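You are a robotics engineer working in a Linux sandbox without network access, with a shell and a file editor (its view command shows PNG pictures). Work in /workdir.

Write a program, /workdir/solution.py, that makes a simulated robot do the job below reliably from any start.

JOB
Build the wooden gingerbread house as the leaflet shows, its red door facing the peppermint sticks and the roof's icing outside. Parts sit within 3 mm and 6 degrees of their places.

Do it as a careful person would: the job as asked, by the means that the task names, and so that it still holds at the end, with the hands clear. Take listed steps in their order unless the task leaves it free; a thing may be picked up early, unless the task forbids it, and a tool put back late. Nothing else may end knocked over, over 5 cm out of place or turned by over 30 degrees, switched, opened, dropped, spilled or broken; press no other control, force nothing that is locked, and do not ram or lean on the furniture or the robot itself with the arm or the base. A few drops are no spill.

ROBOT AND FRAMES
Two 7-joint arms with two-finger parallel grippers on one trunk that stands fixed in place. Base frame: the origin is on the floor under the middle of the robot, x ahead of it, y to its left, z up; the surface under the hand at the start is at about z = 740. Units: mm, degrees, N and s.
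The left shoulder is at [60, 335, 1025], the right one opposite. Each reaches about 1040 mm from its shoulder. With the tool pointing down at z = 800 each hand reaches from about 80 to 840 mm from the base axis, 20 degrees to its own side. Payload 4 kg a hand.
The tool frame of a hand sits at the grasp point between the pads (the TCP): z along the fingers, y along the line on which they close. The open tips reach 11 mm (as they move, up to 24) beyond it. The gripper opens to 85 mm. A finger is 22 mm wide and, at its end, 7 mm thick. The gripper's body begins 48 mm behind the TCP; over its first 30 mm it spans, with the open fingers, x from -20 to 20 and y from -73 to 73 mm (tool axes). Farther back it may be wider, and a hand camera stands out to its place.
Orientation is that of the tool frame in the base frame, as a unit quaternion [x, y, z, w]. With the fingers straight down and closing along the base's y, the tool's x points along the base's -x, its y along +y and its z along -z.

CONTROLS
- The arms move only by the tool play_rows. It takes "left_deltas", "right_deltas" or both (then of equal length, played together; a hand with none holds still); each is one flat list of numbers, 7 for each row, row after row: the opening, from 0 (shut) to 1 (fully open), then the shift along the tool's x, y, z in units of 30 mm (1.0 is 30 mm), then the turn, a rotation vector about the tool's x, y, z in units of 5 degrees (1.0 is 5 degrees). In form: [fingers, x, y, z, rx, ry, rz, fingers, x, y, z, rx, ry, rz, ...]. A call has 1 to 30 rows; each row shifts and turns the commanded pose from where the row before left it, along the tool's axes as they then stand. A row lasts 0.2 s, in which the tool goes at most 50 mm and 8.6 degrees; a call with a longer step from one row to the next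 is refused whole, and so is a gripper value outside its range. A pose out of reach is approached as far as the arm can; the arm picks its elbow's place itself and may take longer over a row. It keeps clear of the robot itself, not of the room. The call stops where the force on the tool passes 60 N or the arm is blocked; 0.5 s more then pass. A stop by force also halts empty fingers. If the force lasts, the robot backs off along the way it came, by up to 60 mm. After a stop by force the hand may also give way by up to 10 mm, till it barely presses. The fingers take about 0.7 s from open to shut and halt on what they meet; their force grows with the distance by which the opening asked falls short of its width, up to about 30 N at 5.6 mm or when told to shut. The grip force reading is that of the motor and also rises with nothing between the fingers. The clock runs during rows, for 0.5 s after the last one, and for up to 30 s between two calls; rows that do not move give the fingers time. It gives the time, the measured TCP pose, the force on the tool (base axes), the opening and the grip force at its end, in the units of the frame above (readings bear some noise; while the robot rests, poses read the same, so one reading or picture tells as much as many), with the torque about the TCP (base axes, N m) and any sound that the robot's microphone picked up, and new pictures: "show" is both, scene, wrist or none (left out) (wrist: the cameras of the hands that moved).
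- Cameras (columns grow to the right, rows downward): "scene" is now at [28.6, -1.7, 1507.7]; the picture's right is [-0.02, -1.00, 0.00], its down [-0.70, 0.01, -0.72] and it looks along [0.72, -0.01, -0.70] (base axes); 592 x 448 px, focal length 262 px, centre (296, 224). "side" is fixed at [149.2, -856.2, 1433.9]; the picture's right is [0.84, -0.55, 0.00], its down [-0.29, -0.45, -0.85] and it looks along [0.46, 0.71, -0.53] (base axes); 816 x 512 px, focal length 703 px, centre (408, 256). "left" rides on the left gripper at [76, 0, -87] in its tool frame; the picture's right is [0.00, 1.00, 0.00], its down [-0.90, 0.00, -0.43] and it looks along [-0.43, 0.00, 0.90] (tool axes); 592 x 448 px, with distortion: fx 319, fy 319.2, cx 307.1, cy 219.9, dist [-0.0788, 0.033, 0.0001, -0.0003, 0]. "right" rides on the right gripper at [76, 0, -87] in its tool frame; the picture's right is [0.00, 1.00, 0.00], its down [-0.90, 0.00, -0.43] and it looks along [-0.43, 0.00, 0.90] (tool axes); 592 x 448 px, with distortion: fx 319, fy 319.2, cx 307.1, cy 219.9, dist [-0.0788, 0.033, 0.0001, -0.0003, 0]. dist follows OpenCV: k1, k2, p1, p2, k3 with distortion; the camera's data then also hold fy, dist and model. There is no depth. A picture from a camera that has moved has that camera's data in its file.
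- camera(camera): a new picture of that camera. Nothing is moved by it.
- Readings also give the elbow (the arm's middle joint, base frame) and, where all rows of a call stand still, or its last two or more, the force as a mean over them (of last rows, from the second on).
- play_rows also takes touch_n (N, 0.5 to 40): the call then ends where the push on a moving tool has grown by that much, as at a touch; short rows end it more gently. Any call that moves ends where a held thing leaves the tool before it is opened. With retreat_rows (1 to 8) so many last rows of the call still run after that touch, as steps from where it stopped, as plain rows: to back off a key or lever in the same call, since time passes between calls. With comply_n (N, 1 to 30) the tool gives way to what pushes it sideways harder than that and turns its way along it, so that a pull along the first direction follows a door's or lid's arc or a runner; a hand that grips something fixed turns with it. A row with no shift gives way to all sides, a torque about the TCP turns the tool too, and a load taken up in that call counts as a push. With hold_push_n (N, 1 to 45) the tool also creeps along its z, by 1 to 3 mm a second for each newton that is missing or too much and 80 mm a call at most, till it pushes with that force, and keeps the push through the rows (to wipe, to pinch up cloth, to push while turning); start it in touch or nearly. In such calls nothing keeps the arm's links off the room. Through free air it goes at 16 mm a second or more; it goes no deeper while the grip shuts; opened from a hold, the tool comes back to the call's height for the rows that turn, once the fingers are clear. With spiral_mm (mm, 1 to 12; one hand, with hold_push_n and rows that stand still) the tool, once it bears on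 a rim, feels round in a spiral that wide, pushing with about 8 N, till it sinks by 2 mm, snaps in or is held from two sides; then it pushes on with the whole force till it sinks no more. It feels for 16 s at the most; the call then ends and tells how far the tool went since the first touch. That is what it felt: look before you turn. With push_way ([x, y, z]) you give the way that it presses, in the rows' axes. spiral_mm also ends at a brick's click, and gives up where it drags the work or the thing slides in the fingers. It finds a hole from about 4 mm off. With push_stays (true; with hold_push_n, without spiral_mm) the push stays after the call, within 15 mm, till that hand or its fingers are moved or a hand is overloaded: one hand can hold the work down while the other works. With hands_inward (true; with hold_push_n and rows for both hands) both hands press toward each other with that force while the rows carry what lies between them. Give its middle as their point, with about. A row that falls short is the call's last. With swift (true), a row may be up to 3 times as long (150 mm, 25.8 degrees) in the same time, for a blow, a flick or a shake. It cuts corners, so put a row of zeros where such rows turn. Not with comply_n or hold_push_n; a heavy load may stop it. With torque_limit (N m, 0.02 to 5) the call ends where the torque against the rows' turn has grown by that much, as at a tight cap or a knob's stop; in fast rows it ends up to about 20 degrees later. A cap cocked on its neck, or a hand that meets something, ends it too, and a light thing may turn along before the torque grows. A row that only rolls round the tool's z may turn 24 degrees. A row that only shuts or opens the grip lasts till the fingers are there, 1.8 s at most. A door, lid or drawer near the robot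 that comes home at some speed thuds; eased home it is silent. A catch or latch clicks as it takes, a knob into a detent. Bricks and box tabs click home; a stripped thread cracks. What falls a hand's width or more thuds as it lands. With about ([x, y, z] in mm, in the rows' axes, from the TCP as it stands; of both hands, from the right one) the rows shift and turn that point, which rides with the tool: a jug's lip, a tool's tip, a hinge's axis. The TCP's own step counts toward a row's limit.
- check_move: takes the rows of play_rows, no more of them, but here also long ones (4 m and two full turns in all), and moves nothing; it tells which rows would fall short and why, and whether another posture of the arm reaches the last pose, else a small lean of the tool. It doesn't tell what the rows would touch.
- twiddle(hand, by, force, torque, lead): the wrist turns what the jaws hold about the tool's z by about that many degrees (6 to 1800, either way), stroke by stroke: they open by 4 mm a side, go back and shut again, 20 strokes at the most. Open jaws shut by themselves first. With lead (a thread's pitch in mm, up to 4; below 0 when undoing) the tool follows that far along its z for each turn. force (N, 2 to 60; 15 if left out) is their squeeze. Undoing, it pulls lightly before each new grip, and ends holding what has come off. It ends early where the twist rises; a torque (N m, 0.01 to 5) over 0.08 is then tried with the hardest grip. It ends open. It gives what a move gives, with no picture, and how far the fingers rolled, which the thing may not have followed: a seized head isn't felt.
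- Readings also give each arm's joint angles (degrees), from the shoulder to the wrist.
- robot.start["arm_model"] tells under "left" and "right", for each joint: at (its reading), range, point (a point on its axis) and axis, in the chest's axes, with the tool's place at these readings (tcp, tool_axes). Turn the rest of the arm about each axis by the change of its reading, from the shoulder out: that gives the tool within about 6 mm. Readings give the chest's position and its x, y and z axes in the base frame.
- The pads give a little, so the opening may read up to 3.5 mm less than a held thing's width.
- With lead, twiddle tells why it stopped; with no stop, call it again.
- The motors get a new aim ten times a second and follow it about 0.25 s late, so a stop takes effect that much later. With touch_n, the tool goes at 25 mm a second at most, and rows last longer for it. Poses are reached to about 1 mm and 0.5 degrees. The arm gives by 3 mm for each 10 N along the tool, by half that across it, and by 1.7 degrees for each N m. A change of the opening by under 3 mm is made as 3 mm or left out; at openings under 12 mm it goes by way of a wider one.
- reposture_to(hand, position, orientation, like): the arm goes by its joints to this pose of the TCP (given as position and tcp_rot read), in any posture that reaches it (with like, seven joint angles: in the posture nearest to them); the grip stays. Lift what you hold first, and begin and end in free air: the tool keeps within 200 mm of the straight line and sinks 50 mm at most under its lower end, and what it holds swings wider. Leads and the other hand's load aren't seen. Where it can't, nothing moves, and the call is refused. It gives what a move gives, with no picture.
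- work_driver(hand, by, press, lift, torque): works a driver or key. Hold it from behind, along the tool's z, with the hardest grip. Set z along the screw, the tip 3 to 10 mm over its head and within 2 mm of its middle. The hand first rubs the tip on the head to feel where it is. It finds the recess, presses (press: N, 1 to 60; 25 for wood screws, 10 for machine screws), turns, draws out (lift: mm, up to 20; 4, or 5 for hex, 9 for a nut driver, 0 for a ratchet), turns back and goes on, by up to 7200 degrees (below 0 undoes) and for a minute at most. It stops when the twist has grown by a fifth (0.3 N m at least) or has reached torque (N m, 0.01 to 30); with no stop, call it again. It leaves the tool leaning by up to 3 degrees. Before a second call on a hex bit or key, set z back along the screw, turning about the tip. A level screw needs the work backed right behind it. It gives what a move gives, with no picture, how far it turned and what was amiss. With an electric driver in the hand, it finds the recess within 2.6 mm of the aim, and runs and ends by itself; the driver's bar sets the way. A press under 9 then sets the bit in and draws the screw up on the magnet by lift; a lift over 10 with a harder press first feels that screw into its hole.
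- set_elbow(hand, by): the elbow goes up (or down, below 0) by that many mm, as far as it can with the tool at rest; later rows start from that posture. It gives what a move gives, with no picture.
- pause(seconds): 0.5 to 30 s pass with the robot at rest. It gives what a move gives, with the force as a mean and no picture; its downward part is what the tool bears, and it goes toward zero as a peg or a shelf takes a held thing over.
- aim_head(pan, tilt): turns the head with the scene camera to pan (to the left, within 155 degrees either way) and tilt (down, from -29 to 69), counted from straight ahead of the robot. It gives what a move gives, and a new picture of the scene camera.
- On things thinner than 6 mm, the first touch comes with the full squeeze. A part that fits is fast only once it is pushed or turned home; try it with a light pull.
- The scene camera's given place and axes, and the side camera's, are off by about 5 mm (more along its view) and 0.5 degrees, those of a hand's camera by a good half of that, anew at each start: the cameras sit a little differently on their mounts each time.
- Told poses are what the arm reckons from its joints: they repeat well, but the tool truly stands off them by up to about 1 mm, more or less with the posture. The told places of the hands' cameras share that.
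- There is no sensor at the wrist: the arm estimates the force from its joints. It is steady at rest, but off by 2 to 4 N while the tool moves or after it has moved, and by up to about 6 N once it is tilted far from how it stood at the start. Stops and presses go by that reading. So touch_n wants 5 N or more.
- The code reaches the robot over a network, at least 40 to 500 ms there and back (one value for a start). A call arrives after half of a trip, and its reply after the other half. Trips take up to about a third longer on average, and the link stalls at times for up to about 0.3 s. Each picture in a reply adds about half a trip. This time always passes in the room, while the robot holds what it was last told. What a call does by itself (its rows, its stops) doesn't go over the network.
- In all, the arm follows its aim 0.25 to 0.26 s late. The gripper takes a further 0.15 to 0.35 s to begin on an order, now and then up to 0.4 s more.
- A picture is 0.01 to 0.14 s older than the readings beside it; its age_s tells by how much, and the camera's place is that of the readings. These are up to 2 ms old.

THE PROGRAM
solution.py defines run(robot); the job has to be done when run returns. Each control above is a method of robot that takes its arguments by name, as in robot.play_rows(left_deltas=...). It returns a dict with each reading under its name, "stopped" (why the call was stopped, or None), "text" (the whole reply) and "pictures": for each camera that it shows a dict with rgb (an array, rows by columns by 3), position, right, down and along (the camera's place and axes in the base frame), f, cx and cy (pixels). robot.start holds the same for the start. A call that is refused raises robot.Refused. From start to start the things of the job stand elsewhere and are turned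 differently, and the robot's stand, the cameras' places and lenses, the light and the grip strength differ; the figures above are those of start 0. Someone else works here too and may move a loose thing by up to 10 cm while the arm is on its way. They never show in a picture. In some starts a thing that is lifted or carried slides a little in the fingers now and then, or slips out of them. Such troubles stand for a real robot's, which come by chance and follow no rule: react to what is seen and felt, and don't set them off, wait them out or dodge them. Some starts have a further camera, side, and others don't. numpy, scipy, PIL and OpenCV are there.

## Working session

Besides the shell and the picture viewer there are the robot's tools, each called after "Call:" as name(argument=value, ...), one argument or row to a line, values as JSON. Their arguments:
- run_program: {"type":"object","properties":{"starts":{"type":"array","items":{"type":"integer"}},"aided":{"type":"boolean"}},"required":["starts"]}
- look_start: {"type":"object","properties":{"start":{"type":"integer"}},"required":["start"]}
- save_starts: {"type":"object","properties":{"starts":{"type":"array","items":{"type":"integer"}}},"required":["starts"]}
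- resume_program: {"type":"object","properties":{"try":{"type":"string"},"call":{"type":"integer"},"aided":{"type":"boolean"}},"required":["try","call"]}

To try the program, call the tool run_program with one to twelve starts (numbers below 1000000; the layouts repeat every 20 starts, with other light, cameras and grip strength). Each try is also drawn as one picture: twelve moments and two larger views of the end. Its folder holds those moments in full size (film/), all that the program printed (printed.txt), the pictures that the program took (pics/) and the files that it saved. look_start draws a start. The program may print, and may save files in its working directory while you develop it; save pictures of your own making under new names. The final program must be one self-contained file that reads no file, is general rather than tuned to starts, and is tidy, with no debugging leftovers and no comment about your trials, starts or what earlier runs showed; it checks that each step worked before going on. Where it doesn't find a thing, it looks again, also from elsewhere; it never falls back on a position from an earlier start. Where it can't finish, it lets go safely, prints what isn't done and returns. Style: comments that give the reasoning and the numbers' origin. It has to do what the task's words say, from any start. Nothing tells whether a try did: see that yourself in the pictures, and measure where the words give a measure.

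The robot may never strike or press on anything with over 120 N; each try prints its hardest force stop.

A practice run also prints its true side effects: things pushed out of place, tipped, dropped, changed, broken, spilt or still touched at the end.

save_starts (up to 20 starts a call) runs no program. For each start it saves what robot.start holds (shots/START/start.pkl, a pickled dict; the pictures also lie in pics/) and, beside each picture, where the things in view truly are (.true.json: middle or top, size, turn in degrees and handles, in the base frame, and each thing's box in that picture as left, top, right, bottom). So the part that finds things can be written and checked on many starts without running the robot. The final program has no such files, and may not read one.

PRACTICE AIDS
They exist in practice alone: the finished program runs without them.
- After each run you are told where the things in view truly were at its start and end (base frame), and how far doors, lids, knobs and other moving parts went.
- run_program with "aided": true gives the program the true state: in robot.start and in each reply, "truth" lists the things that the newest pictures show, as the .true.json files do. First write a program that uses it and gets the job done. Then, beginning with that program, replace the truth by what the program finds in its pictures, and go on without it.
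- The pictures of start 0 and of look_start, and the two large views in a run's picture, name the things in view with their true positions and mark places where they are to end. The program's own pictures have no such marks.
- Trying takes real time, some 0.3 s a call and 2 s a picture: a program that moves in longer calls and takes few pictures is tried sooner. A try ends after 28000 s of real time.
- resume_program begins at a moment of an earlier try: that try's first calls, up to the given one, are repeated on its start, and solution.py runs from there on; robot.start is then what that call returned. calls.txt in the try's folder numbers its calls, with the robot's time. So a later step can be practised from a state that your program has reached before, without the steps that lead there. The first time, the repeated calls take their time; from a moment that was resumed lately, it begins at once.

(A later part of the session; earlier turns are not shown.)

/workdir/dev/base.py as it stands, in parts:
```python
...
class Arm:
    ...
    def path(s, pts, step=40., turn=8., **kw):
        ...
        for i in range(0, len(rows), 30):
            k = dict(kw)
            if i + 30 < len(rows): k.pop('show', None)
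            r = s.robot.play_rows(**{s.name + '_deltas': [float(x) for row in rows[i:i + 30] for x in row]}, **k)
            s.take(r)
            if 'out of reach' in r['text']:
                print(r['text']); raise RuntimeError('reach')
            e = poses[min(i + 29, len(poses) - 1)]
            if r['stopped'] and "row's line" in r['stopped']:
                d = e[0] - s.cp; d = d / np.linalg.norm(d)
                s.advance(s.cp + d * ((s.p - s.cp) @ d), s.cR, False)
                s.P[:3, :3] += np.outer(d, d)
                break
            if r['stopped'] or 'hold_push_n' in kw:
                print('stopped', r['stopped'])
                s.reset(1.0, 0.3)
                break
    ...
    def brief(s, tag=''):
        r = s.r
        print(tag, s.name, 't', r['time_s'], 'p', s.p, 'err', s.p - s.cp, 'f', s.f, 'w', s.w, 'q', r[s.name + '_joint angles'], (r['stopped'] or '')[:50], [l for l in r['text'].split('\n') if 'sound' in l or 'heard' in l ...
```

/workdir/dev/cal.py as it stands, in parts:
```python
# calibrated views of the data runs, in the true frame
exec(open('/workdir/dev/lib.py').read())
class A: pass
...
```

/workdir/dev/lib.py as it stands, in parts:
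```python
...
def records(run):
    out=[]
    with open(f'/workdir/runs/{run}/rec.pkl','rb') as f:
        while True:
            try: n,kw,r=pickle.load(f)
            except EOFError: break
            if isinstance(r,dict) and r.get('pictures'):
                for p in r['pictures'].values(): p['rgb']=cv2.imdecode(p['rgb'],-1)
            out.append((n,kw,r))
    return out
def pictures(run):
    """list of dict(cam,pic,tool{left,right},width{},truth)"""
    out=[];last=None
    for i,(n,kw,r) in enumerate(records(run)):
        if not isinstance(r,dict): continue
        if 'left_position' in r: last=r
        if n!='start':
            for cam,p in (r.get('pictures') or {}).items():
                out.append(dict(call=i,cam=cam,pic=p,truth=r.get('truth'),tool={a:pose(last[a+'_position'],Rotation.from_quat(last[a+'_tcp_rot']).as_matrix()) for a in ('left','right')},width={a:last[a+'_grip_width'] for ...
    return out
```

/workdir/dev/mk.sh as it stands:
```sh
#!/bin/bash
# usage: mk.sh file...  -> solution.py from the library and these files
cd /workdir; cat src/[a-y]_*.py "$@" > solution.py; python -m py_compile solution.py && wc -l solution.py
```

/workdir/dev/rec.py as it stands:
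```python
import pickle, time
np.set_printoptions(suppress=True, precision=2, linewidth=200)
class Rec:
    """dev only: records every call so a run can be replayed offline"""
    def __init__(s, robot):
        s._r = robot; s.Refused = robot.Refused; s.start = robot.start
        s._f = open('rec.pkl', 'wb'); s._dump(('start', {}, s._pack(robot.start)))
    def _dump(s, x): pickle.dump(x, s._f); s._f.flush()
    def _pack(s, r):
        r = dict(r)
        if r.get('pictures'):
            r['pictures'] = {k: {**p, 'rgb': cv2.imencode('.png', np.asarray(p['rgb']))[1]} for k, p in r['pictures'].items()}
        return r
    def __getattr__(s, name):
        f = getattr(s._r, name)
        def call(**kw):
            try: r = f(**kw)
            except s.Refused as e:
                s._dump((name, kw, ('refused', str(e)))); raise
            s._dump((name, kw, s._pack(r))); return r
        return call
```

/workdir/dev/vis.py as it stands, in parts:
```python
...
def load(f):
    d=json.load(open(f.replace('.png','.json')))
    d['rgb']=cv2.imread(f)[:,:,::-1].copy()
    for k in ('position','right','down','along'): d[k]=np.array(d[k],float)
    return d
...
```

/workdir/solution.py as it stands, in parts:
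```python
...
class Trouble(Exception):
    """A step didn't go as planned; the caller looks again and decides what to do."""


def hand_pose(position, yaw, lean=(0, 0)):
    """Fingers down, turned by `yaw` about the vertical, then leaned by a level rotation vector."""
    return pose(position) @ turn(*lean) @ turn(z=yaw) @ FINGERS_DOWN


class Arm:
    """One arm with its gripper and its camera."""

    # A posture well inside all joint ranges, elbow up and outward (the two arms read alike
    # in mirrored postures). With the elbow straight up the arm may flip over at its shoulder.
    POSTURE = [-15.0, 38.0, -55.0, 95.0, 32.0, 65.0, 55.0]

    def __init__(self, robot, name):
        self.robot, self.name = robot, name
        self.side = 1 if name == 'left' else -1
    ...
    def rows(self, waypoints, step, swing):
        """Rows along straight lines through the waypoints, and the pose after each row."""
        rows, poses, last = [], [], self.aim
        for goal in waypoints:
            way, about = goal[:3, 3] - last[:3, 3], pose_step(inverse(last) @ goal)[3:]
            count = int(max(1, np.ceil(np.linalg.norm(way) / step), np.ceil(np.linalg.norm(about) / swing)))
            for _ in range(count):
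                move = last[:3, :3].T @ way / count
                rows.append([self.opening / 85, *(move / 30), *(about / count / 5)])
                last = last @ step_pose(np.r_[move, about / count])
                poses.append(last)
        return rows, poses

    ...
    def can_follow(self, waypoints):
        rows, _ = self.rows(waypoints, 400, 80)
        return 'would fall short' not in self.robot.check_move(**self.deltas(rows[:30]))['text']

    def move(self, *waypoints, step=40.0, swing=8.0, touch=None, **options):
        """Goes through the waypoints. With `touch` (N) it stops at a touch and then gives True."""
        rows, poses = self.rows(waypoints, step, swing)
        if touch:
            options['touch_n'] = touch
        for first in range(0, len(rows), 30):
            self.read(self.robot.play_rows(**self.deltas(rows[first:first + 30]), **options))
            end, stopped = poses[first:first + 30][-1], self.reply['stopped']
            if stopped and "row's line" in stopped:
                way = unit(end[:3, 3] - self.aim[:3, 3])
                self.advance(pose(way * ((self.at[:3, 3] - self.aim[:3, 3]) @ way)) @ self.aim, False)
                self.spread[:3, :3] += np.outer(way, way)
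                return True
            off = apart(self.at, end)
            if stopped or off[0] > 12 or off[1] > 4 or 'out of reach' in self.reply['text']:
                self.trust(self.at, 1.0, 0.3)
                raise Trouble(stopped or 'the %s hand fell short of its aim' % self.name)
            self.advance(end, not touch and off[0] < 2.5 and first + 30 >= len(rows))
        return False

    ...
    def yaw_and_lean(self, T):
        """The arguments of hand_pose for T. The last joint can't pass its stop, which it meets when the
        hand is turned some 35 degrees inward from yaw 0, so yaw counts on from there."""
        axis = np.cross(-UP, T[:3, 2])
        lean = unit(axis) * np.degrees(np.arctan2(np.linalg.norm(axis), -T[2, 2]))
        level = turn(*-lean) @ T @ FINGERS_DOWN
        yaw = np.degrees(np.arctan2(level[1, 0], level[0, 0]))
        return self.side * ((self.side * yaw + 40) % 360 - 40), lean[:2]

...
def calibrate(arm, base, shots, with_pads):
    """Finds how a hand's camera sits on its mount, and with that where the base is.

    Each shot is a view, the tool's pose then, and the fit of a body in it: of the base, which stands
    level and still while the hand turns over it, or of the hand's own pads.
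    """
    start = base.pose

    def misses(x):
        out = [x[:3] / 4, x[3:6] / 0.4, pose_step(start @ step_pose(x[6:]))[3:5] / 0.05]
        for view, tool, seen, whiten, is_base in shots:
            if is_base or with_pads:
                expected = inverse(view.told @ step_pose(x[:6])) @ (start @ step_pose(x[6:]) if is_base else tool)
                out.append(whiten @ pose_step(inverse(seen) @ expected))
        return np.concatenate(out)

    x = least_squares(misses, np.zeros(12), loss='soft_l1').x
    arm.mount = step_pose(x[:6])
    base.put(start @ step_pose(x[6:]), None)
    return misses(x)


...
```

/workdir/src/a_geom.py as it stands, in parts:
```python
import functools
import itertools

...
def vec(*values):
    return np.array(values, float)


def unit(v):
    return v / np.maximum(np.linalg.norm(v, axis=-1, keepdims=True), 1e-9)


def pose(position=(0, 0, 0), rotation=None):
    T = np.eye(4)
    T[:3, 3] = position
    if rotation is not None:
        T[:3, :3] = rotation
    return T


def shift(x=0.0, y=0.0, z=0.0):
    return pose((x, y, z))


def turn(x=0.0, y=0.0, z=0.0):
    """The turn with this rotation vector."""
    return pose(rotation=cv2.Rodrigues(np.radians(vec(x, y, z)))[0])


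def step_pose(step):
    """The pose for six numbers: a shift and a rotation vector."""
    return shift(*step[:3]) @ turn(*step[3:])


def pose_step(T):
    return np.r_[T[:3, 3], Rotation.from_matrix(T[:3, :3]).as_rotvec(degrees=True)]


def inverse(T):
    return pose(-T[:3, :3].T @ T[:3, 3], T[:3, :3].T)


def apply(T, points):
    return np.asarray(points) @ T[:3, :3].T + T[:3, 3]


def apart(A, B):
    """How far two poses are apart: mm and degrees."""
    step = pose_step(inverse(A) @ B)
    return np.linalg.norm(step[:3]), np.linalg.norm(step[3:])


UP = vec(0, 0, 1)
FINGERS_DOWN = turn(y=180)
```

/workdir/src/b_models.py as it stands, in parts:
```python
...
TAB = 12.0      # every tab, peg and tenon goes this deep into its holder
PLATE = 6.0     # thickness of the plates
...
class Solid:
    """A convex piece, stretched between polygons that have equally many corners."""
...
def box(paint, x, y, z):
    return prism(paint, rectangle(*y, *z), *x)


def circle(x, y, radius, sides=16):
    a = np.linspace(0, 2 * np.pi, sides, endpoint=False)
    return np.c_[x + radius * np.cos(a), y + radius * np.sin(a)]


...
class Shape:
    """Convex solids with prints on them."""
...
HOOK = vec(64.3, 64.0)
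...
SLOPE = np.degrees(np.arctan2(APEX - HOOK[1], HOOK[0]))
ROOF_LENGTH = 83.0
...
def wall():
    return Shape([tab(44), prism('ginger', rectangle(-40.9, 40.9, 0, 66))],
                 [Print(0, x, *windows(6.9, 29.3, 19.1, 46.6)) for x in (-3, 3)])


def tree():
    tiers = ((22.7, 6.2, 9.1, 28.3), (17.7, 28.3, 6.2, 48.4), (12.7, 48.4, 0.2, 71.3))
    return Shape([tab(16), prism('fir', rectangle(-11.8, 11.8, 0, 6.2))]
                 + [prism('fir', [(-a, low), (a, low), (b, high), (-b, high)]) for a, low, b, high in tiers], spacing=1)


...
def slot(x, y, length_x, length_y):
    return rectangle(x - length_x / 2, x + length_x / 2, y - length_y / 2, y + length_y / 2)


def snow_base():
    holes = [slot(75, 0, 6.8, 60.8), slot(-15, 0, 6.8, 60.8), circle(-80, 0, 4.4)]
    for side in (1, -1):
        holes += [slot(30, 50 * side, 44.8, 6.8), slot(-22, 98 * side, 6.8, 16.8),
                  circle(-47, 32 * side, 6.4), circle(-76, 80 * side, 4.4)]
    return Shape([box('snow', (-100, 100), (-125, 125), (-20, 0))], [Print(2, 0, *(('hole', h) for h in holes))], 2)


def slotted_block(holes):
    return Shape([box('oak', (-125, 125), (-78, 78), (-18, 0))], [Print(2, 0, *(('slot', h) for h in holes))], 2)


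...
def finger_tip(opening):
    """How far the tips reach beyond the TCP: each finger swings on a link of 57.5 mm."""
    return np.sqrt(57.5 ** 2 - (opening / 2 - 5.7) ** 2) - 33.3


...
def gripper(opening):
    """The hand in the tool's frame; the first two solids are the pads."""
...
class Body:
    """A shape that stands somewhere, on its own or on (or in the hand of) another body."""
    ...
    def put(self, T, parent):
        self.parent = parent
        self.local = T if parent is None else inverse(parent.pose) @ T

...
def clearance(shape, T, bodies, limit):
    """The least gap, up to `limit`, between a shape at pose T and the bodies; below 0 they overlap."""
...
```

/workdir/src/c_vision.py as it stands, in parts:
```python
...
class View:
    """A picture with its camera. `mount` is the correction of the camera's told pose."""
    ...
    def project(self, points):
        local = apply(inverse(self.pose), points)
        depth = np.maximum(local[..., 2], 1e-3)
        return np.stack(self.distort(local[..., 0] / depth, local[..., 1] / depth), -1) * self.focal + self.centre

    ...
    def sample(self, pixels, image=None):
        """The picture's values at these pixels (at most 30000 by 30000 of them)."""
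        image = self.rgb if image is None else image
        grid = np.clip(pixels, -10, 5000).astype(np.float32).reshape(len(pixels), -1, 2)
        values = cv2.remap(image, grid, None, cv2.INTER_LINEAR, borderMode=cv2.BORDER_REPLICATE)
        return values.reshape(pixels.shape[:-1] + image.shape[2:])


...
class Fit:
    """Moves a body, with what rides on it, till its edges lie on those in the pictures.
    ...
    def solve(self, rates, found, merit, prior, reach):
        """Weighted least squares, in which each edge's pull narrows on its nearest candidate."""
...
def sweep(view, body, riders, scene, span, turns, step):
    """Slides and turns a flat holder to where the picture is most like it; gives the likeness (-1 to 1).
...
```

View /workdir/v/a.png

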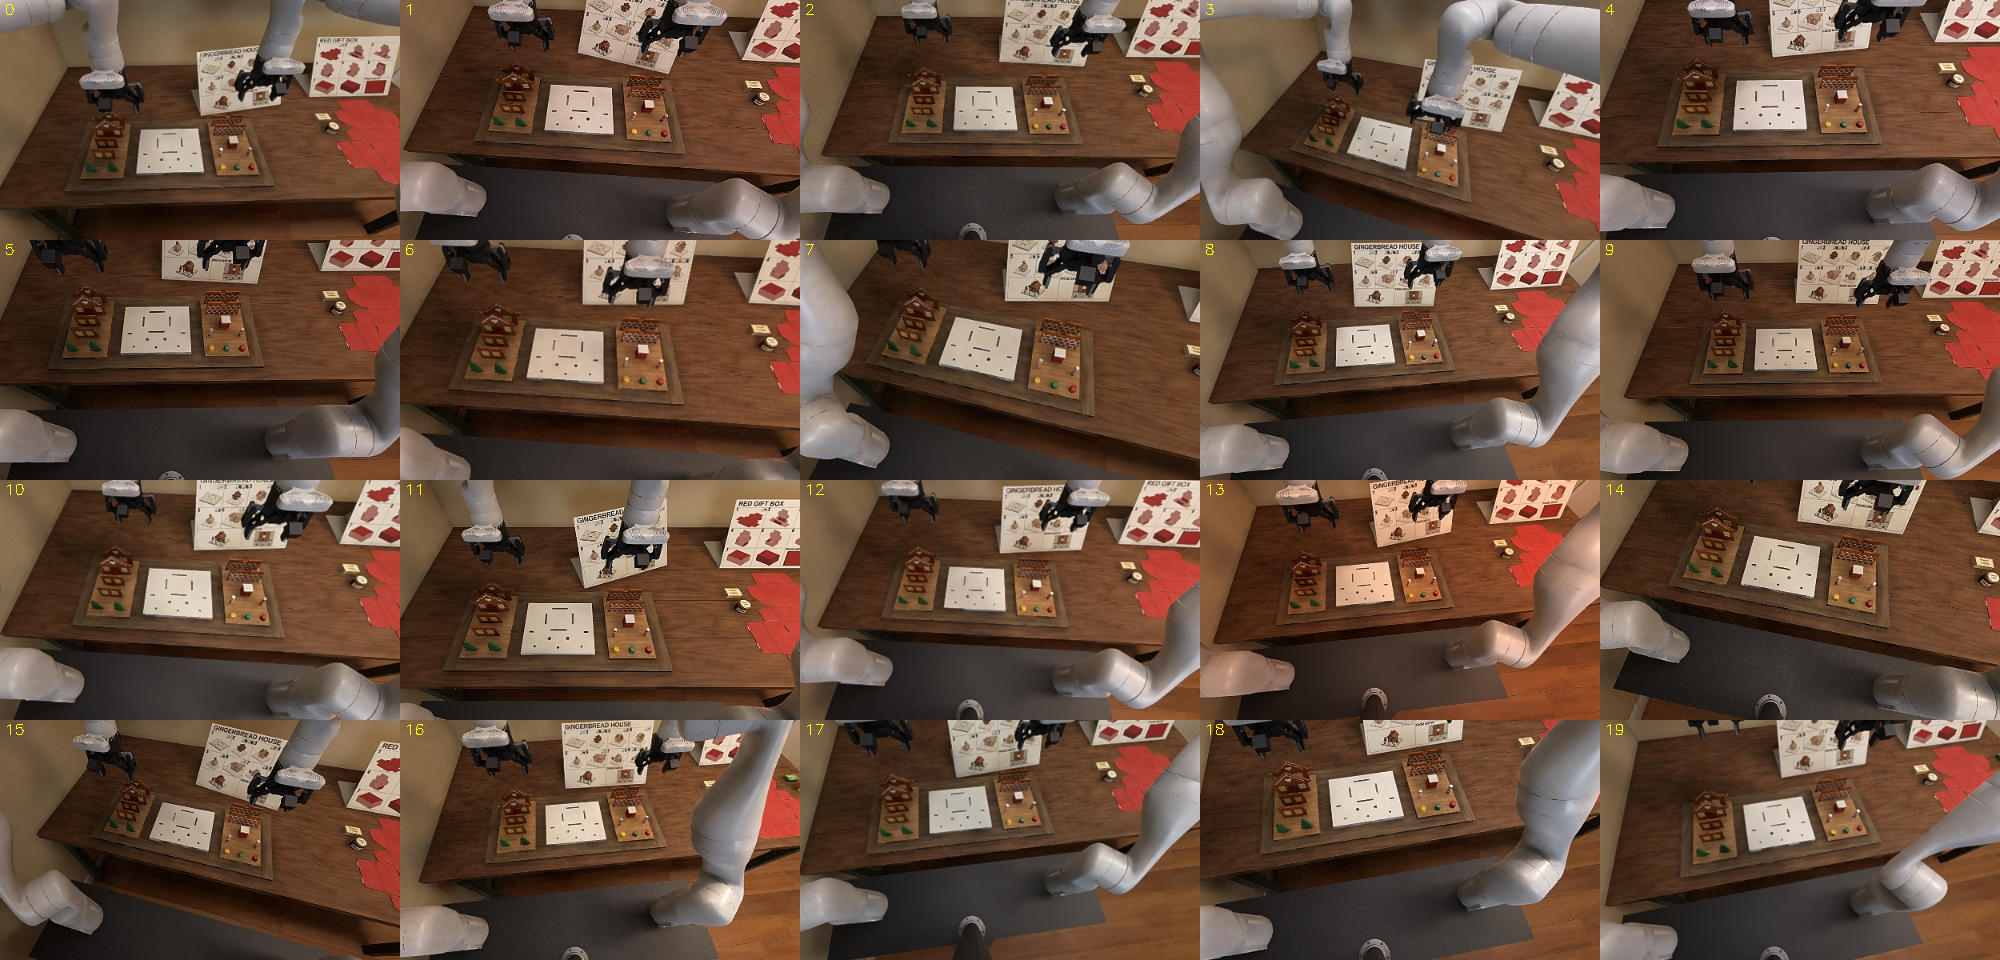

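```bash
cd /workdir && cp src/e_arm.py dev/old_e_arm.py && cat > src/d_kit.py <<'E'
# ---------------------------------------------------------------- the kit

BASE_Z = 774.0      # first guess of the base's top: table 740, pastry board 14, base 20
HOUSE_X = 30.0      # the middle of the house, on the base


class Grasp(typing.NamedTuple):
    """The tool's pose in a part's frame, the opening to come with, and the width between the pads."""
    pose: np.ndarray
    opening: float
    width: float


def upright_grasp(kind, yaw):
    """How a standing part is taken from above. The fingers reach 23 mm beyond the TCP."""
    height, aside, tilt, opening, width = dict(
        gable=(98, 0, 0, 26, 6), wall=(58, 0, 0, 26, 6), tree=(58, 0, 0, 26, 6),
        roof=(66, 22, 0, 26, 6),            # beside the notch
        chimney=(50, 0, 0, 50, 30),
        stick=(50, 4, -12, 30, 12),         # the hand leans back from the roof's overhang
        gumdrop=(29, 0, 0, 36, 21))[kind]
    return Grasp(shift(z=height) @ turn(z=yaw) @ FINGERS_DOWN @ turn(y=tilt) @ shift(aside), opening, width)


class Part(Body):
    """A part of the house. It starts at `seat` on its block; `place` is its pose on the base."""

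    def __init__(self, name, kind, shape, block, seat, place):
        super().__init__(name, shape, seat, block)
        self.kind, self.block, self.seat, self.place = kind, block, seat, place
        self.is_round = kind in ('stick', 'gumdrop')
        # The turns about its own upright after which it looks the same.
        self.turns = range(0, 360, 15) if self.is_round else (0,) if kind == 'roof' or 'door' in name else (0, 180)
        self.state = 'waiting'      # then held and placed; after a fall, lost and then loose


def roof_place(side, slope=SLOPE):
    """A roof panel with its foot in the hooks of one side (1 is the left), at this slope."""
    return (shift(HOUSE_X, side * HOOK[0], HOOK[1]) @ turn(z=-90 * side) @ turn(y=90 - SLOPE)
            @ shift(z=PLATE * np.sin(np.radians(slope - SLOPE))) @ turn(y=SLOPE - slope) @ shift(-PLATE / 2, 0, TAB))


class Kit:
    """The base, the two slotted blocks and the parts, in the order of the leaflet's steps.

    The base's x axis points from the sticks' holes to the house, so the door looks along -x.
    `where` is the base's pose; the blocks' poses are first guesses, which the pictures then correct.
    """

    def __init__(self, where):
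        self.base = Body('snow base', snow_base(), where)
        self.board = Body('board', Shape([box('board', (-160, 160), (-380, 380), (-14, 0))]), where @ shift(10, 0, -20))
        self.table = Body('table', Shape([box('table', (-210, 600), (-1500, 630), (-40, 0))]), shift(z=-14), self.board)
        # The leaflet leans back somewhere behind the board; the hands keep out of all that space.
        self.backdrop = Body('backdrop', Shape([Solid('snow', *([(175, y, 0), (245, y, 260), (500, y, 260), (500, y, 0)]
                                                               for y in (-900, 150)))]), np.eye(4), self.board)
        left = Body('left block', slotted_block(
            [slot(x, 0, 6.8, width) for x, width in ((105, 60.8), (55, 60.8), (5, 44.8), (-45, 44.8))]
            + [slot(-100, y, 6.8, 16.8) for y in (-40, 40)]), where @ shift(10, 250, -2))
        right = Body('right block', slotted_block(
            [slot(105, 0, 6.8, 125.8), slot(55, 0, 6.8, 125.8), slot(-5, 0, 16.8, 14.8)]
            + [circle(-45, y, 6.4) for y in (-55, 55)] + [circle(-100, y, 4.4) for y in (-55, 0, 55)]), where @ shift(10, -250, -2))
        self.blocks = dict(left=left, right=right)
        self.holders = [self.base, left, right]
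        self.parts = [
            Part('window gable', 'gable', gable(False), left, shift(105), shift(75)),
            Part('door gable', 'gable', gable(True), left, shift(55), shift(-15)),
            Part('right wall', 'wall', wall(), left, shift(5), shift(HOUSE_X, -50) @ turn(z=-90)),
            Part('left wall', 'wall', wall(), left, shift(-45), shift(HOUSE_X, 50) @ turn(z=-90)),
            Part('right roof panel', 'roof', roof(), right, shift(55), roof_place(-1)),
            Part('left roof panel', 'roof', roof(), right, shift(105), roof_place(1)),
            Part('chimney', 'chimney', chimney(), right, shift(-5), shift(HOUSE_X, 0, 108.5)),
            Part('left stick', 'stick', stick(), right, shift(-45, 55), shift(-47, 32)),
            Part('right stick', 'stick', stick(), right, shift(-45, -55), shift(-47, -32)),
            Part('left tree', 'tree', tree(), left, shift(-100, -40), shift(-22, 98)),
            Part('right tree', 'tree', tree(), left, shift(-100, 40), shift(-22, -98)),
            Part('red gumdrop', 'gumdrop', gumdrop('red'), right, shift(-100, -55), shift(-76, 80)),
            Part('yellow gumdrop', 'gumdrop', gumdrop('yellow'), right, shift(-100, 55), shift(-80, 0)),
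            Part('green gumdrop', 'gumdrop', gumdrop('green'), right, shift(-100, 0), shift(-76, -80))]

    def on(self, holder):
        return [part for part in self.parts if part.parent is holder]

    @property
    def bodies(self):
        return [self.table, self.board, *self.holders, *(part for part in self.parts if part.state != 'lost')]


E
cat > src/e_arm.py <<'E'
# ---------------------------------------------------------------- moving

class Trouble(Exception):
    """A step didn't go as planned; the caller looks again and decides what to do."""


def hand_pose(position, yaw, lean=(0, 0)):
    """Fingers down, turned by `yaw` about the vertical, then leaned by a level rotation vector."""
    return pose(position) @ turn(*lean) @ turn(z=yaw) @ FINGERS_DOWN


class Arm:
    """One arm with its gripper and its camera."""

    # A posture well inside all joint ranges, elbow up and outward (the two arms read alike
    # in mirrored postures). With the elbow straight up the arm may flip over at its shoulder.
    POSTURE = [-15.0, 38.0, -55.0, 95.0, 32.0, 65.0, 55.0]
    # The camera in the tool's frame, as the robot's description gives it.
    CAMERA = shift(76.2, 0, -86.9) @ turn(y=-25.45) @ turn(z=90)

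    def __init__(self, robot, name):
        self.robot, self.name = robot, name
        self.side = 1 if name == 'left' else -1
        self.hand = Body('hand', gripper(85), np.eye(4))
        self.mount, self.white, self.offset = np.eye(4), vec(200, 200, 200), np.zeros(3)
        self.load = self.grasp = None
        self.read(robot.start)
        self.opening = self.width

    @property
    def at(self):
        return self.hand.local

    def read(self, reply):
        self.width = reply[self.name + '_grip_width']
        self.joints = np.array(reply[self.name + '_joint angles'])
        self.hand.local = pose(self.offset + reply[self.name + '_position'],
                               Rotation.from_quat(reply[self.name + '_tcp_rot']).as_matrix())
        self.hand.shape = gripper(int(np.clip(round(self.width), 0, 85)))
        if self.load and (self.width < self.grasp.width - 4 or 'left the tool' in (reply['stopped'] or '')):
            part, self.load = self.load, None
            part.put(part.pose, None)
            part.state = 'lost'
            raise Trouble('the %s slipped out of the fingers' % part.name)
        return reply

    def rows(self, waypoints, step, swing):
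        """Rows along straight lines through the waypoints, and the pose after each row.

        They count from the measured pose, so whatever the tool lags behind its aim is made up for.
        """
        rows, poses, last = [], [], self.at
        for goal in waypoints:
            way, about = goal[:3, 3] - last[:3, 3], pose_step(inverse(last) @ goal)[3:]
            count = int(max(1, np.ceil(np.linalg.norm(way) / step), np.ceil(np.linalg.norm(about) / swing)))
            for _ in range(count):
                move = last[:3, :3].T @ way / count
                rows.append([min(1, self.opening / 85), *(move / 30), *(about / count / 5)])
                last = last @ step_pose(np.r_[move, about / count])
                poses.append(last)
        return rows, poses

    def deltas(self, rows):
        return {self.name + '_deltas': [float(value) for row in rows for value in row]}

    def can_follow(self, waypoints):
        rows, _ = self.rows(waypoints, 400, 80)
        return 'would fall short' not in self.robot.check_move(**self.deltas(rows[:30]))['text']

    def move(self, *waypoints, step=40.0, swing=8.0, touch=None):
        """Goes through the waypoints. With `touch` (N) it stops at a touch and then gives True."""
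        rows, poses = self.rows(waypoints, step, swing)
        options = dict(touch_n=touch) if touch else {}
        for first in range(0, len(rows), 30):
            stopped = self.read(self.robot.play_rows(**self.deltas(rows[first:first + 30]), **options))['stopped']
            if stopped and "row's line" in stopped:
                return True
            mm, degrees = apart(self.at, poses[first:first + 30][-1])
            if stopped or mm > 15 or degrees > 5:
                raise Trouble(stopped or 'the %s hand fell short of its aim' % self.name)
        return False

    def grip(self, opening):
        self.opening = opening
        self.move(self.at)

    def reposture(self, goal):
        self.read(self.robot.reposture_to(hand=self.name, position=goal[:3, 3].tolist(), like=self.POSTURE,
                                          orientation=Rotation.from_matrix(goal[:3, :3]).as_quat().tolist()))

    def look(self):
        """A picture, once the arm has stopped creeping. The camera's told pose repeats to 0.1 mm
        in any posture and the tool's only to 1 mm, so the tool's pose is taken from the camera's."""
        self.read(self.robot.pause(seconds=0.5))
        view = View(self.robot.camera(camera=self.name)['pictures'][self.name], self.mount, self.white)
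        tool = view.told @ inverse(self.CAMERA)
        self.offset = self.offset + tool[:3, 3] - self.at[:3, 3]
        self.hand.local = tool
        return view

    def yaw_and_lean(self, T):
        """The arguments of hand_pose for T. The last joint can't pass its stop, which it meets when the
        hand is turned some 35 degrees inward from yaw 0, so yaw counts on from there."""
        axis = np.cross(-UP, T[:3, 2])
        lean = unit(axis) * np.degrees(np.arctan2(np.linalg.norm(axis), -T[2, 2]))
        level = turn(*-lean) @ T @ FINGERS_DOWN
        yaw = np.degrees(np.arctan2(level[1, 0], level[0, 0]))
        return self.side * ((self.side * yaw + 40) % 360 - 40), lean[:2]

    def between(self, A, B, mm=400, degrees=30):
        """Poses from A to B, at most so far apart, that turn the way which the last joint allows."""
        (yaw_a, lean_a), (yaw_b, lean_b) = self.yaw_and_lean(A), self.yaw_and_lean(B)
        way = B[:3, 3] - A[:3, 3]
        count = int(max(np.linalg.norm(way) / mm, np.linalg.norm([yaw_b - yaw_a, *(lean_b - lean_a)]) / degrees)) + 1
        return [hand_pose(A[:3, 3] + s * way, yaw_a + s * (yaw_b - yaw_a), lean_a + s * (lean_b - lean_a))
                for s in np.arange(count + 1) / count]


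def calibrate(arm, base, sightings):
    """Finds how a hand's camera sits on its mount, and with that where the base is.

    The base stands level and still while the hand turns and leans over it. A sighting is a view,
    the base's pose as fitted to that view alone, and the fit's information.
    """
    start = base.pose
    unseen = np.diag([0.15 ** 2] * 3 + [0.04 ** 2] * 3)     # scatter of the told camera poses

    def misses(x):
        out = [x[:3] / 4, x[3:6] / 0.4, pose_step(start @ step_pose(x[6:]))[3:5] / 0.02]
        for view, seen, information in sightings:
            expected = view.pose @ inverse(view.told @ step_pose(x[:6])) @ start @ step_pose(x[6:])
            root = np.linalg.cholesky(np.linalg.inv(information + np.eye(6) * 1e-3) + unseen)
            out.append(np.linalg.solve(root, pose_step(inverse(seen) @ expected)))
        return np.concatenate(out)

    x = least_squares(misses, np.zeros(12), loss='soft_l1').x
    arm.mount = step_pose(x[:6])
    base.put(start @ step_pose(x[6:]), None)
    return abs(misses(x)[8:]).max()


E
sed -i 's/^import itertools$/import itertools\nimport typing/' src/a_geom.py
cat > src/f_job.py <<'E'
# ---------------------------------------------------------------- the job

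GOOD_MATCH = 0.6    # share of edges found: 0.8 to 0.95 where a body is, under 0.4 where it isn't
ROOM = 18.0         # kept free around what is carried; it may have slid 12 mm down the fingers


def lifted(T, height):
    return shift(z=height) @ T


class Job:
    def __init__(self, robot):
        self.robot = robot
        self.arms = {name: Arm(robot, name) for name in ('left', 'right')}
        self.kit = Kit(shift(500, 0, BASE_Z))

    @property
    def scene(self):
        return self.kit.bodies + [arm.hand for arm in self.arms.values()]

    def other(self, arm):
        return self.arms['right' if arm.name == 'left' else 'left']

    # ------------------------------------------------------------ getting about

    def gap(self, arm, tool, limit, opening=None, apart_from=()):
        """How near the hand, and what it holds, would come to anything with the tool at this pose."""
        others = [b for b in (*self.scene, self.kit.backdrop) if b not in (arm.hand, arm.load, *apart_from)]
        limit = clearance(gripper(round(opening or max(arm.opening, arm.width))), tool, others, limit)
        if arm.load and not opening:
            limit = clearance(arm.load.shape, tool @ arm.load.local, others, limit)
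        return limit

    def route(self, arm, goal):
        """Straight up, across at the lowest height that leaves room, and straight down to the goal."""
        def level(T):
            return lifted(T, height - T[2, 3])

        height = max(arm.at[2, 3], goal[2, 3])
        for T in arm.between(arm.at, goal, 15, 8):
            while self.gap(arm, level(T), ROOM) < ROOM and height < BASE_Z + 320:
                height += 8
        return [level(T) for T in arm.between(arm.at, goal)] + [goal]

    def travel(self, arm, goal, stay_high=False):
        waypoints = self.route(arm, goal)
        if not arm.can_follow(waypoints):
            raise Trouble('the %s hand cannot get there' % arm.name)
        arm.move(*waypoints[:-1] if stay_high else waypoints)

    def rest_pose(self, arm):
        """Beside the base, higher than any part, where neither the other arm nor the head's view is hindered."""
        return self.kit.board.pose @ hand_pose((20, arm.side * 310, 260), arm.side * 90)

    def park(self, arm):
        rest = self.rest_pose(arm)
        if apart(arm.at, rest)[0] > 10:
            self.travel(arm, rest)

    def unwind(self, arm):
        """Parks the arm in its easy posture, from which its joints drift away over many moves."""
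        rest = self.rest_pose(arm)
        if arm.at[2, 3] < rest[2, 3] - 10:
            self.park(arm)
        arm.reposture(rest)

    # ------------------------------------------------------------ finding the kit

    def head_view(self):
        return View(self.robot.camera(camera='scene')['pictures']['scene'])

    def find_kit(self):
        view = View(self.robot.start['pictures']['scene'])
        base = self.kit.base
        sweep(view, base, [], [], 300, range(-40, 41, 20), 20)
        likeness = sweep(view, base, [], [], 24, range(-15, 16, 3), 4)
        if likeness < 0.75:
            raise Trouble('the snow base is not to be seen')
        self.kit = Kit(base.pose)

    def calibrate(self, arm):
        """Shows the empty base to the hand's camera from four sides, one of them aslant."""
        base, sightings = self.kit.base, []
        arm.opening = 50
        for yaw, lean, height in ((90, -30, 80), (180, 0, 100), (90, 0, 100), (0, 0, 100)):
            self.travel(arm, base.pose @ hand_pose((0, 0, height), arm.side * yaw, (arm.side * lean, 0)) @ shift(20))
            view = arm.look()
            sweep(view, base, [], self.scene, 24, range(-4, 5, 2), 4)
            level = base.pose
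            fit = Fit(base, [view], self.scene, (5, 5, 5, 0.5, 0.5, 2), reaches=(12, 6, 3))
            if fit.match < GOOD_MATCH:
                base.put(level, None)
                raise Trouble('the snow base is not where it was seen')
            sightings.append((view, base.pose, fit.information))
            snow = np.median(view.sample(view.project(apply(base.pose, circle(0, 0, 65))), view.raw), 0)
            base.put(pose(base.pose[:3, 3], level[:3, :3]), None)
        arm.white = 200 * snow / snow.mean()
        if calibrate(arm, base, sightings) > 6:
            raise Trouble('the snow base was moved while the %s camera was looking at it' % arm.name)

    def follow(self, holder, view):
        """Corrects the pose of the base or a block, which stay level, from a hand's view."""
        before, riders = holder.pose, self.kit.on(holder)
        for span in (0, 24, 120):
            if span > 24:
                sweep(view, holder, riders, self.scene, span, range(-30, 31, 10), 12)
            if span:
                sweep(view, holder, riders, self.scene, 24, range(-8, 9, 2), 4)
            fit = Fit(holder, [view], self.scene, (4, 4, 2, 0.01, 0.01, 2), riders=riders, reaches=(12, 6, 3))
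            if fit.match > GOOD_MATCH and fit.count > 60:
                return apart(before, holder.pose)[0]
            holder.put(before, None)
        raise Trouble('the %s is not where it was' % holder.name)

    def go_over(self, arm, holder, goal):
        """Travels to above goal() and looks, till the holder has stayed where it was expected."""
        for _ in range(4):
            self.travel(arm, goal(), stay_high=True)
            view = arm.look()
            if self.follow(holder, view) < 10:
                return view
        raise Trouble('the %s keeps moving' % holder.name)

    def check(self, part, views):
        """Fits the part to the views on its own; gives the fit and leaves the part where it was."""
        local = part.local
        fit = Fit(part, views, self.scene, (1.5, 1.5, 1.5, 2, 2, 2), part.pose @ pose(part.shape.middle))
        part.local = local
        return fit

    # ------------------------------------------------------------ picking

    def take(self, arm, part, grasp):
        """Comes along the tool's axis to the grasp and shuts the fingers on the part."""
        goal = part.pose @ grasp.pose
        arm.move(goal @ shift(z=-45))
        if arm.move(goal @ shift(z=-10), step=5, touch=10) or arm.move(goal, step=4, touch=10):
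            raise Trouble('the fingers met something on their way to the %s' % part.name)
        # The pads centre the part and square it up; along them it stays as it was.
        miss = pose_step(inverse(arm.at) @ goal) * (1, 0, 1, 0, 1, 0)
        arm.grip(0)
        if abs(arm.width - grasp.width) > 3.5:
            arm.grip(grasp.opening)
            raise Trouble('the fingers did not shut on the %s' % part.name)
        part.parent, part.local, part.state = arm.hand, step_pose(miss) @ inverse(grasp.pose), 'held'
        arm.load, arm.grasp = part, grasp

    def pick(self, arm, part):
        """Draws a part out of its block."""
        grasp = upright_grasp(part.kind, arm.side * 90)
        arm.opening = grasp.opening
        view = self.go_over(arm, part.block, lambda: part.pose @ grasp.pose @ shift(z=-50))
        self.check(part, [view])
        self.take(arm, part, grasp)
        arm.move(lifted(arm.at, TAB + 8), step=7)

    # ------------------------------------------------------------ placing

    def look_at_load(self, arm):
        """Looks at the base and at how the part sits in the fingers, down which it may have slid."""
        part, view = arm.load, arm.look()
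        held, trials = part.local, []
        for slide in (0, 3, 6, 9, 12):
            part.local = shift(z=slide) @ held
            fit = Fit(part, [view], self.scene, (2, 0.3, 1.5, 0.3, 1.5, 0.3), arm.at @ shift(z=10))
            trials.append((fit.match - 0.05 * (slide > 0), part.local))
        match, local = max(trials, key=lambda trial: trial[0])
        part.local = local if match > 0.45 else held
        if self.follow(self.kit.base, view) > 8:
            raise Trouble('the snow base has been moved')

    def choose_place(self, arm, part):
        """Of the part's like poses on the base, the one that leaves the opened hand most room."""
        def cost(place):
            tool = self.kit.base.pose @ place @ inverse(part.local)
            yaw = arm.side * arm.yaw_and_lean(tool)[0]
            return abs(yaw - 80) / 100 + (yaw < -25) * 20 - self.gap(arm, tool, 8, arm.grasp.opening)
        return min((part.place @ turn(z=yaw) for yaw in part.turns), key=cost)

    def let_go(self, arm, place, opening):
        part, arm.load = arm.load, None
        part.parent, part.local, part.state = self.kit.base, place, 'placed'
        arm.grip(opening)

    def insert(self, arm, part):
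        """Sets a part's tab, peg or tenon into its hole."""
        base, place = self.kit.base, self.choose_place(arm, part)
        depth = 27 if part.kind == 'chimney' else TAB

        def tool(height, x=0.0, y=0.0, yaw=0.0):
            return base.pose @ place @ shift(x, y, height) @ turn(z=yaw) @ inverse(part.local)

        # A wall has only 1 mm to spare on each side between the gables, so it comes down askew.
        askew = 30 * arm.side * (part.kind == 'wall')
        self.go_over(arm, base, lambda: tool(depth + ROOM, yaw=askew))
        if askew:
            arm.move(tool(arm.at[2, 3] - tool(0)[2, 3], yaw=askew))
        arm.move(tool(depth + ROOM, yaw=askew), step=20)
        if askew:
            arm.move(tool(depth + ROOM), swing=5)
        # Chamfers lead it in from 1.2 mm off. A touch on the rim is `depth` higher than one at the
        # bottom, which tells the two apart even if the part has slid down unseen.
        rim = 0.0
        for x, y in ((0, 0), (0, 0), (1.2, 0), (-1.2, 0), (0, 1.5), (0, -1.5), (2.4, 0), (-2.4, 0), (0, 0)):
            self.look_at_load(arm)
            touched = (arm.move(tool(depth + 14, x, y), tool(depth + 5, x, y), step=4, touch=8)
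                       or arm.move(tool(depth + 2, x, y), tool(-4, x, y), step=3, touch=8))
            height = arm.at[2, 3] - tool(0)[2, 3]
            rim = max(rim, height)
            if height < max(7.5, rim - 8):
                break
            arm.move(lifted(arm.at, depth + ROOM - min(height, depth)), step=7)
        else:
            raise Trouble('the %s does not go into its hole' % part.name)
        self.let_go(arm, place, arm.grasp.opening)
        arm.move(arm.at @ shift(z=-50), step=15)
        self.check(part, [arm.look()])

    def lay_roof(self, arm, part):
        """Stands a panel in the hooks and lowers it on one finger, since the other would be trapped under it."""
        base, side = self.kit.base, np.sign(part.place[1, 3])

        def tool(height):
            # 1 mm up the slope, from where it slides into the hooks by itself.
            return base.pose @ roof_place(side, 75) @ shift(0.6, 0, height + 0.8) @ inverse(part.local)

        self.go_over(arm, base, lambda: tool(30))
        arm.move(tool(30), step=20)
        self.look_at_load(arm)
        touched = arm.move(tool(20), tool(10), step=4, touch=6) or arm.move(tool(6), tool(-6), step=2, touch=5)
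        standing = base.pose @ roof_place(side, 75)
        hold = inverse(standing) @ arm.at
        self.let_go(arm, part.place, 24)
        # The upper edge rests on the inner pad, ever nearer its tip. The second panel falls the last
        # 7 degrees, as the finger would otherwise press on the first.
        arc = [(68, 21), (60, 13), (53, 9), (47, 6), (42, 6), (40, 6)]
        if sum(other.kind == 'roof' for other in self.kit.on(base)) > 1:
            arc = arc[:4]
        waypoints = []
        for slope, overlap in arc:
            edge = apply(inverse(roof_place(side, 75)) @ roof_place(side, slope), (PLATE / 2, 0, ROOF_LENGTH - TAB))
            waypoints.append(standing @ pose((edge[0] - 12, hold[1, 3], edge[2] + finger_tip(24) - overlap), hold[:3, :3]))
        arm.move(*waypoints, step=4)
        arm.move(arm.at @ shift(z=-11), step=3)
        arm.move(lifted(arm.at, 50), step=15)
        self.check(part, [arm.look()])

    def install(self, part):
        arm = self.arms['left' if part.block is self.kit.blocks['left'] else 'right']
        self.park(self.other(arm))
        if part.state == 'waiting':
            if arm.joints[1] < 12:
                self.unwind(arm)
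            self.pick(arm, part)
        if part.kind == 'roof':
            self.lay_roof(arm, part)
        else:
            self.insert(arm, part)

    def prepare(self):
        self.find_kit()
        for arm in self.arms.values():
            self.unwind(arm)
        for name in ('right', 'left'):
            self.park(self.other(self.arms[name]))
            self.calibrate(self.arms[name])


E
cat > dev/dbg.py <<'E'

# ======== dev only: logging
import sys, traceback
LOG = open('log.txt', 'w')
CTX = dict(truth=None, t=0, n=0)
def log(*a):
    print('[%d %.0f]' % (CTX['n'], CTX['t']), *a, file=LOG); LOG.flush()
_dump = Rec._dump
def _dump2(s, x):
    _dump(s, x); n, kw, r = x
    if n != 'start': CTX['n'] += 1
    if isinstance(r, dict):
        CTX['t'] = r.get('time_s', CTX['t'])
        if r.get('truth') and r.get('pictures'): CTX['truth'] = r['truth']
        if r.get('stopped') and "row's line" not in r['stopped']: log('STOPPED', r['stopped'])
        snd = [l for l in r.get('text', '').split('\n') if 'sound' in l or 'heard' in l]
        if snd: log('SOUND', snd)
        if n == 'check_move' and 'would fall short' in r['text']: log('CHECK', r['text'][:300].replace('\n', ' | '))
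Rec._dump = _dump2
def truth_of(b):
    key = {'wall': 'side wall', 'roof': 'roof', 'stick': 'stick', 'tree': 'tree'}.get(getattr(b, 'kind', ''), 'slotted' if 'block' in b.name else b.name)
    c = [t for t in CTX['truth'] or [] if key in t['name']]
    if not c: return ''
    t = min(c, key=lambda t: np.linalg.norm(t['centre'] - b.middle))
    return 'truth-model %s yaw %s tilt %s' % (t['centre'] - b.middle, t['yaw'], t['tilt'])
_fit = Fit.__init__
QUIET = [0]
def _fit2(s, body, *a, **k):
    _fit(s, body, *a, **k)
    if not QUIET[0]: log('   fit', body.name, 'match %.2f n %d' % (s.match, s.count), s.step, truth_of(body))
Fit.__init__ = _fit2
_move = Arm.move
def _move2(s, *w, **k):
    r = _move(s, *w, **k)
    log('   move', s.name, k.get('touch') or '', 'TOUCH' if r else '', 'at', s.at[:3, 3], 'err', s.at[:3, 3] - w[-1][:3, 3], '%.2f' % apart(s.at, w[-1])[1], 'w', s.width, 'q', s.joints.round().astype(int))
    return r
Arm.move = _move2
def _wrap(name):
    f = getattr(Job, name)
    def g(s, *a, **k):
        log(name, *[x.name for x in a if hasattr(x, 'name')])
        return f(s, *a, **k)
    setattr(Job, name, g)
for _n in ('calibrate', 'pick', 'insert', 'lay_roof', 'unwind', 'look_at_load'): _wrap(_n)
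_cal = calibrate
def calibrate(arm, base, s):
    r = _cal(arm, base, s); log('MOUNT', arm.name, pose_step(arm.mount), 'base', pose_step(base.pose), 'worst %.1f' % r, arm.white); return r
E
cat > dev/r1.py <<'E'

def run(robot):
    job = Job(Rec(robot))
    job.prepare()
    for part in job.kit.parts:
        try:
            job.install(part)
        except Trouble as e:
            print('TROUBLE', part.name, e); log('TROUBLE', part.name, e)
            arm = job.arms['left' if part.block is job.kit.blocks['left'] else 'right']
            if part.state != 'lost': break
            p = part.middle; print('lost at', p - job.kit.base.pose[:3, 3])
            arm.opening = 85
            arm.move(lifted(arm.at, max(10, 960 - arm.at[2, 3])))
            for yaw in (0, 90, 180):
                try:
                    job.travel(arm, hand_pose((p[0], p[1], 960), arm.side * yaw)); arm.look()
                    log('LOOK', truth_of(part))
                except Trouble as e: log(e)
            print(truth_of(part), part.middle)
            job.park(arm); job.head_view()
    for arm in job.arms.values():
        if not arm.load: job.park(arm)
    job.head_view()
    for b in job.kit.parts: log('END', b.name, b.state, truth_of(b))
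    print('time', CTX['t'], [b.name for b in job.kit.parts if b.state != 'placed'])
E
dev/mk.sh dev/rec.py dev/dbg.py dev/r1.py && cat > dev/t13.py <<'E'
exec(open('dev/lib.py').read())
class R: start=pickle.load(open('shots/0/start.pkl','rb'))
job=Job(R()); job.kit=Kit(shift(499,0,774)); kit=job.kit
for a in job.arms.values(): a.hand.local=job.rest_pose(a)
for part in kit.parts:
    arm=job.arms['left' if part.block is kit.blocks['left'] else 'right']
    o=job.other(arm); o.hand.local=job.rest_pose(o)
    g=upright_grasp(part.kind,arm.side*90); arm.opening=arm.width=g.opening
    t=time.time()
    r=job.route(arm,part.pose@g.pose@shift(z=-50))
    pg=min(job.gap(arm,part.pose@g.pose@shift(z=-d),20) for d in range(0,50,5))
    arm.hand.local=part.pose@g.pose; part.put(part.pose,arm.hand); arm.load=part; arm.grasp=g; arm.opening=0; arm.width=g.width
    arm.hand.local=lifted(arm.at,20)
    place=job.choose_place(arm,part) if part.kind!='roof' else roof_place(np.sign(part.place[1,3]),75)
    tool=kit.base.pose@place@inverse(part.local)
    r2=job.route(arm,lifted(tool,30)@turn(z=-30*(part.kind=='wall')))
    print(part.name,'pick high %.0f gap %.1f'%(r[0][2,3]-774,pg),'carry tab z %.0f'%((r2[0]@part.local)[2,3]-774-12),'yaw',np.round(arm.yaw_and_lean(tool)[0]),'gap open %.1f'%job.gap(arm,tool,20,g.opening),'descent %.1f'%min(job.gap(arm,lifted(tool,h),20,g.width) for h in range(0,100,4)),'t %.1f'%(time.time()-t))
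    arm.hand.local=tool@shift(z=-50); arm.load=None; part.parent=kit.base; part.local=place if part.kind!='roof' else part.place
    print('    ',part.middle-(499,0,0))
E
python dev/t13.py
```

```text
1190 solution.py
window gable pick high 240 gap 4.7 carry tab z 18 yaw 90.0 gap open 20.0 descent 20.0 t 0.1
     [ 75.   0. 827.]
door gable pick high 164 gap 10.0 carry tab z 82 yaw 90.0 gap open 20.0 descent 20.0 t 0.1
     [-16.5   0.  827. ]
right wall pick high 164 gap 10.0 carry tab z 130 yaw 0.0 gap open 15.0 descent 15.0 t 0.2
     [ 30. -50. 801.]
left wall pick high 164 gap 10.0 carry tab z 122 yaw 0.0 gap open 15.0 descent 15.0 t 0.2
     [ 30.  50. 801.]
right roof panel pick high 240 gap 10.0 carry tab z 102 yaw -0.0 gap open 13.3 descent 18.6 t 0.1
     [ 30.   -32.84 865.07]
left roof panel pick high 191 gap 10.0 carry tab z 150 yaw -180.0 gap open 13.3 descent 18.6 t 0.1
     [ 30.    32.84 865.07]
chimney pick high 191 gap 9.8 carry tab z 150 yaw -90.0 gap open 11.9 descent 9.9 t 0.2
     [ 30.     0.   902.25]
left stick pick high 208 gap 9.0 carry tab z 154 yaw -0.0 gap open 2.5 descent 2.1 t 0.3
     [-47.    32.   791.75]
right stick pick high 170 gap 9.0 carry tab z 130 yaw -0.0 gap open 2.5 descent 2.1 t 0.3
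     [-47.   -32.   791.75]
left tree pick high 240 gap 10.0 carry tab z 82 yaw 90.0 gap open 5.9 descent 5.9 t 0.2
     [-22.    98.   803.65]
right tree pick high 116 gap 10.0 carry tab z 154 yaw 90.0 gap open 5.9 descent 5.9 t 0.2
     [-22.   -98.   803.65]
red gumdrop pick high 240 gap 6.1 carry tab z 98 yaw -30.0 gap open 6.1 descent 5.0 t 0.3
     [-76.   80.  778.5]
yellow gumdrop pick high 167 gap 6.1 carry tab z 82 yaw -150.0 gap open -1.5 descent 0.7 t 0.4
     [-80.    0.  778.5]
green gumdrop pick high 127 gap 6.1 carry tab z 26 yaw -0.0 gap open 6.1 descent 5.0 t 0.3
     [-76.  -80.  778.5]
```

```bash
cd /workdir && sed -i 's/stick=(50, 4, -12, 30, 12),         # the hand leans back from the roof.s overhang/stick=(50, 7, -14, 30, 12),         # for these the hand leans back from the roof'"'"'s overhang/; s/gumdrop=(29, 0, 0, 36, 21))/gumdrop=(29, 4, -12, 36, 21))/' src/d_kit.py && python dev/t13.py | grep -v '^   '
```

```text
window gable pick high 240 gap 4.7 carry tab z 18 yaw 90.0 gap open 20.0 descent 20.0 t 0.1
door gable pick high 164 gap 10.0 carry tab z 82 yaw 90.0 gap open 20.0 descent 20.0 t 0.1
right wall pick high 164 gap 10.0 carry tab z 130 yaw 0.0 gap open 15.0 descent 15.0 t 0.2
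left wall pick high 164 gap 10.0 carry tab z 122 yaw 0.0 gap open 15.0 descent 15.0 t 0.2
right roof panel pick high 240 gap 10.0 carry tab z 102 yaw -0.0 gap open 13.3 descent 18.6 t 0.1
left roof panel pick high 191 gap 10.0 carry tab z 150 yaw -180.0 gap open 13.3 descent 18.6 t 0.1
chimney pick high 191 gap 9.8 carry tab z 150 yaw -90.0 gap open 11.9 descent 9.9 t 0.1
left stick pick high 208 gap 9.0 carry tab z 154 yaw -0.0 gap open 5.4 descent 4.1 t 0.3
right stick pick high 169 gap 9.0 carry tab z 130 yaw -0.0 gap open 5.4 descent 4.1 t 0.3
left tree pick high 240 gap 10.0 carry tab z 82 yaw 90.0 gap open 5.9 descent 5.9 t 0.2
right tree pick high 116 gap 10.0 carry tab z 154 yaw 90.0 gap open 5.9 descent 5.9 t 0.2
red gumdrop pick high 240 gap 3.0 carry tab z 106 yaw -60.0 gap open 3.2 descent 2.4 t 0.3
yellow gumdrop pick high 157 gap 3.4 carry tab z 74 yaw -15.0 gap open 3.5 descent 2.4 t 0.3
green gumdrop pick high 85 gap 3.5 carry tab z 42 yaw -30.0 gap open 3.5 descent 2.4 t 0.3
```

```bash
cd /workdir && sed -i 's/gumdrop=(29, 4, -12, 36, 21))/gumdrop=(30.5, 4, -12, 36, 21))/' src/d_kit.py && sed -i 's/- self.gap(arm, tool, 8, arm.grasp.opening)/- self.gap(arm, tool, 8, arm.grasp.opening, [self.kit.base])/' src/f_job.py && python dev/t13.py | grep gumdrop; dev/mk.sh dev/rec.py dev/dbg.py dev/r1.py
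```

```text
red gumdrop pick high 240 gap 4.4 carry tab z 114 yaw -45.0 gap open 4.2 descent 3.9 t 0.3
yellow gumdrop pick high 143 gap 4.8 carry tab z 58 yaw -0.0 gap open 5.0 descent 3.9 t 0.3
green gumdrop pick high 87 gap 4.3 carry tab z 18 yaw -0.0 gap open 5.0 descent 3.9 t 0.2
1190 solution.py
```

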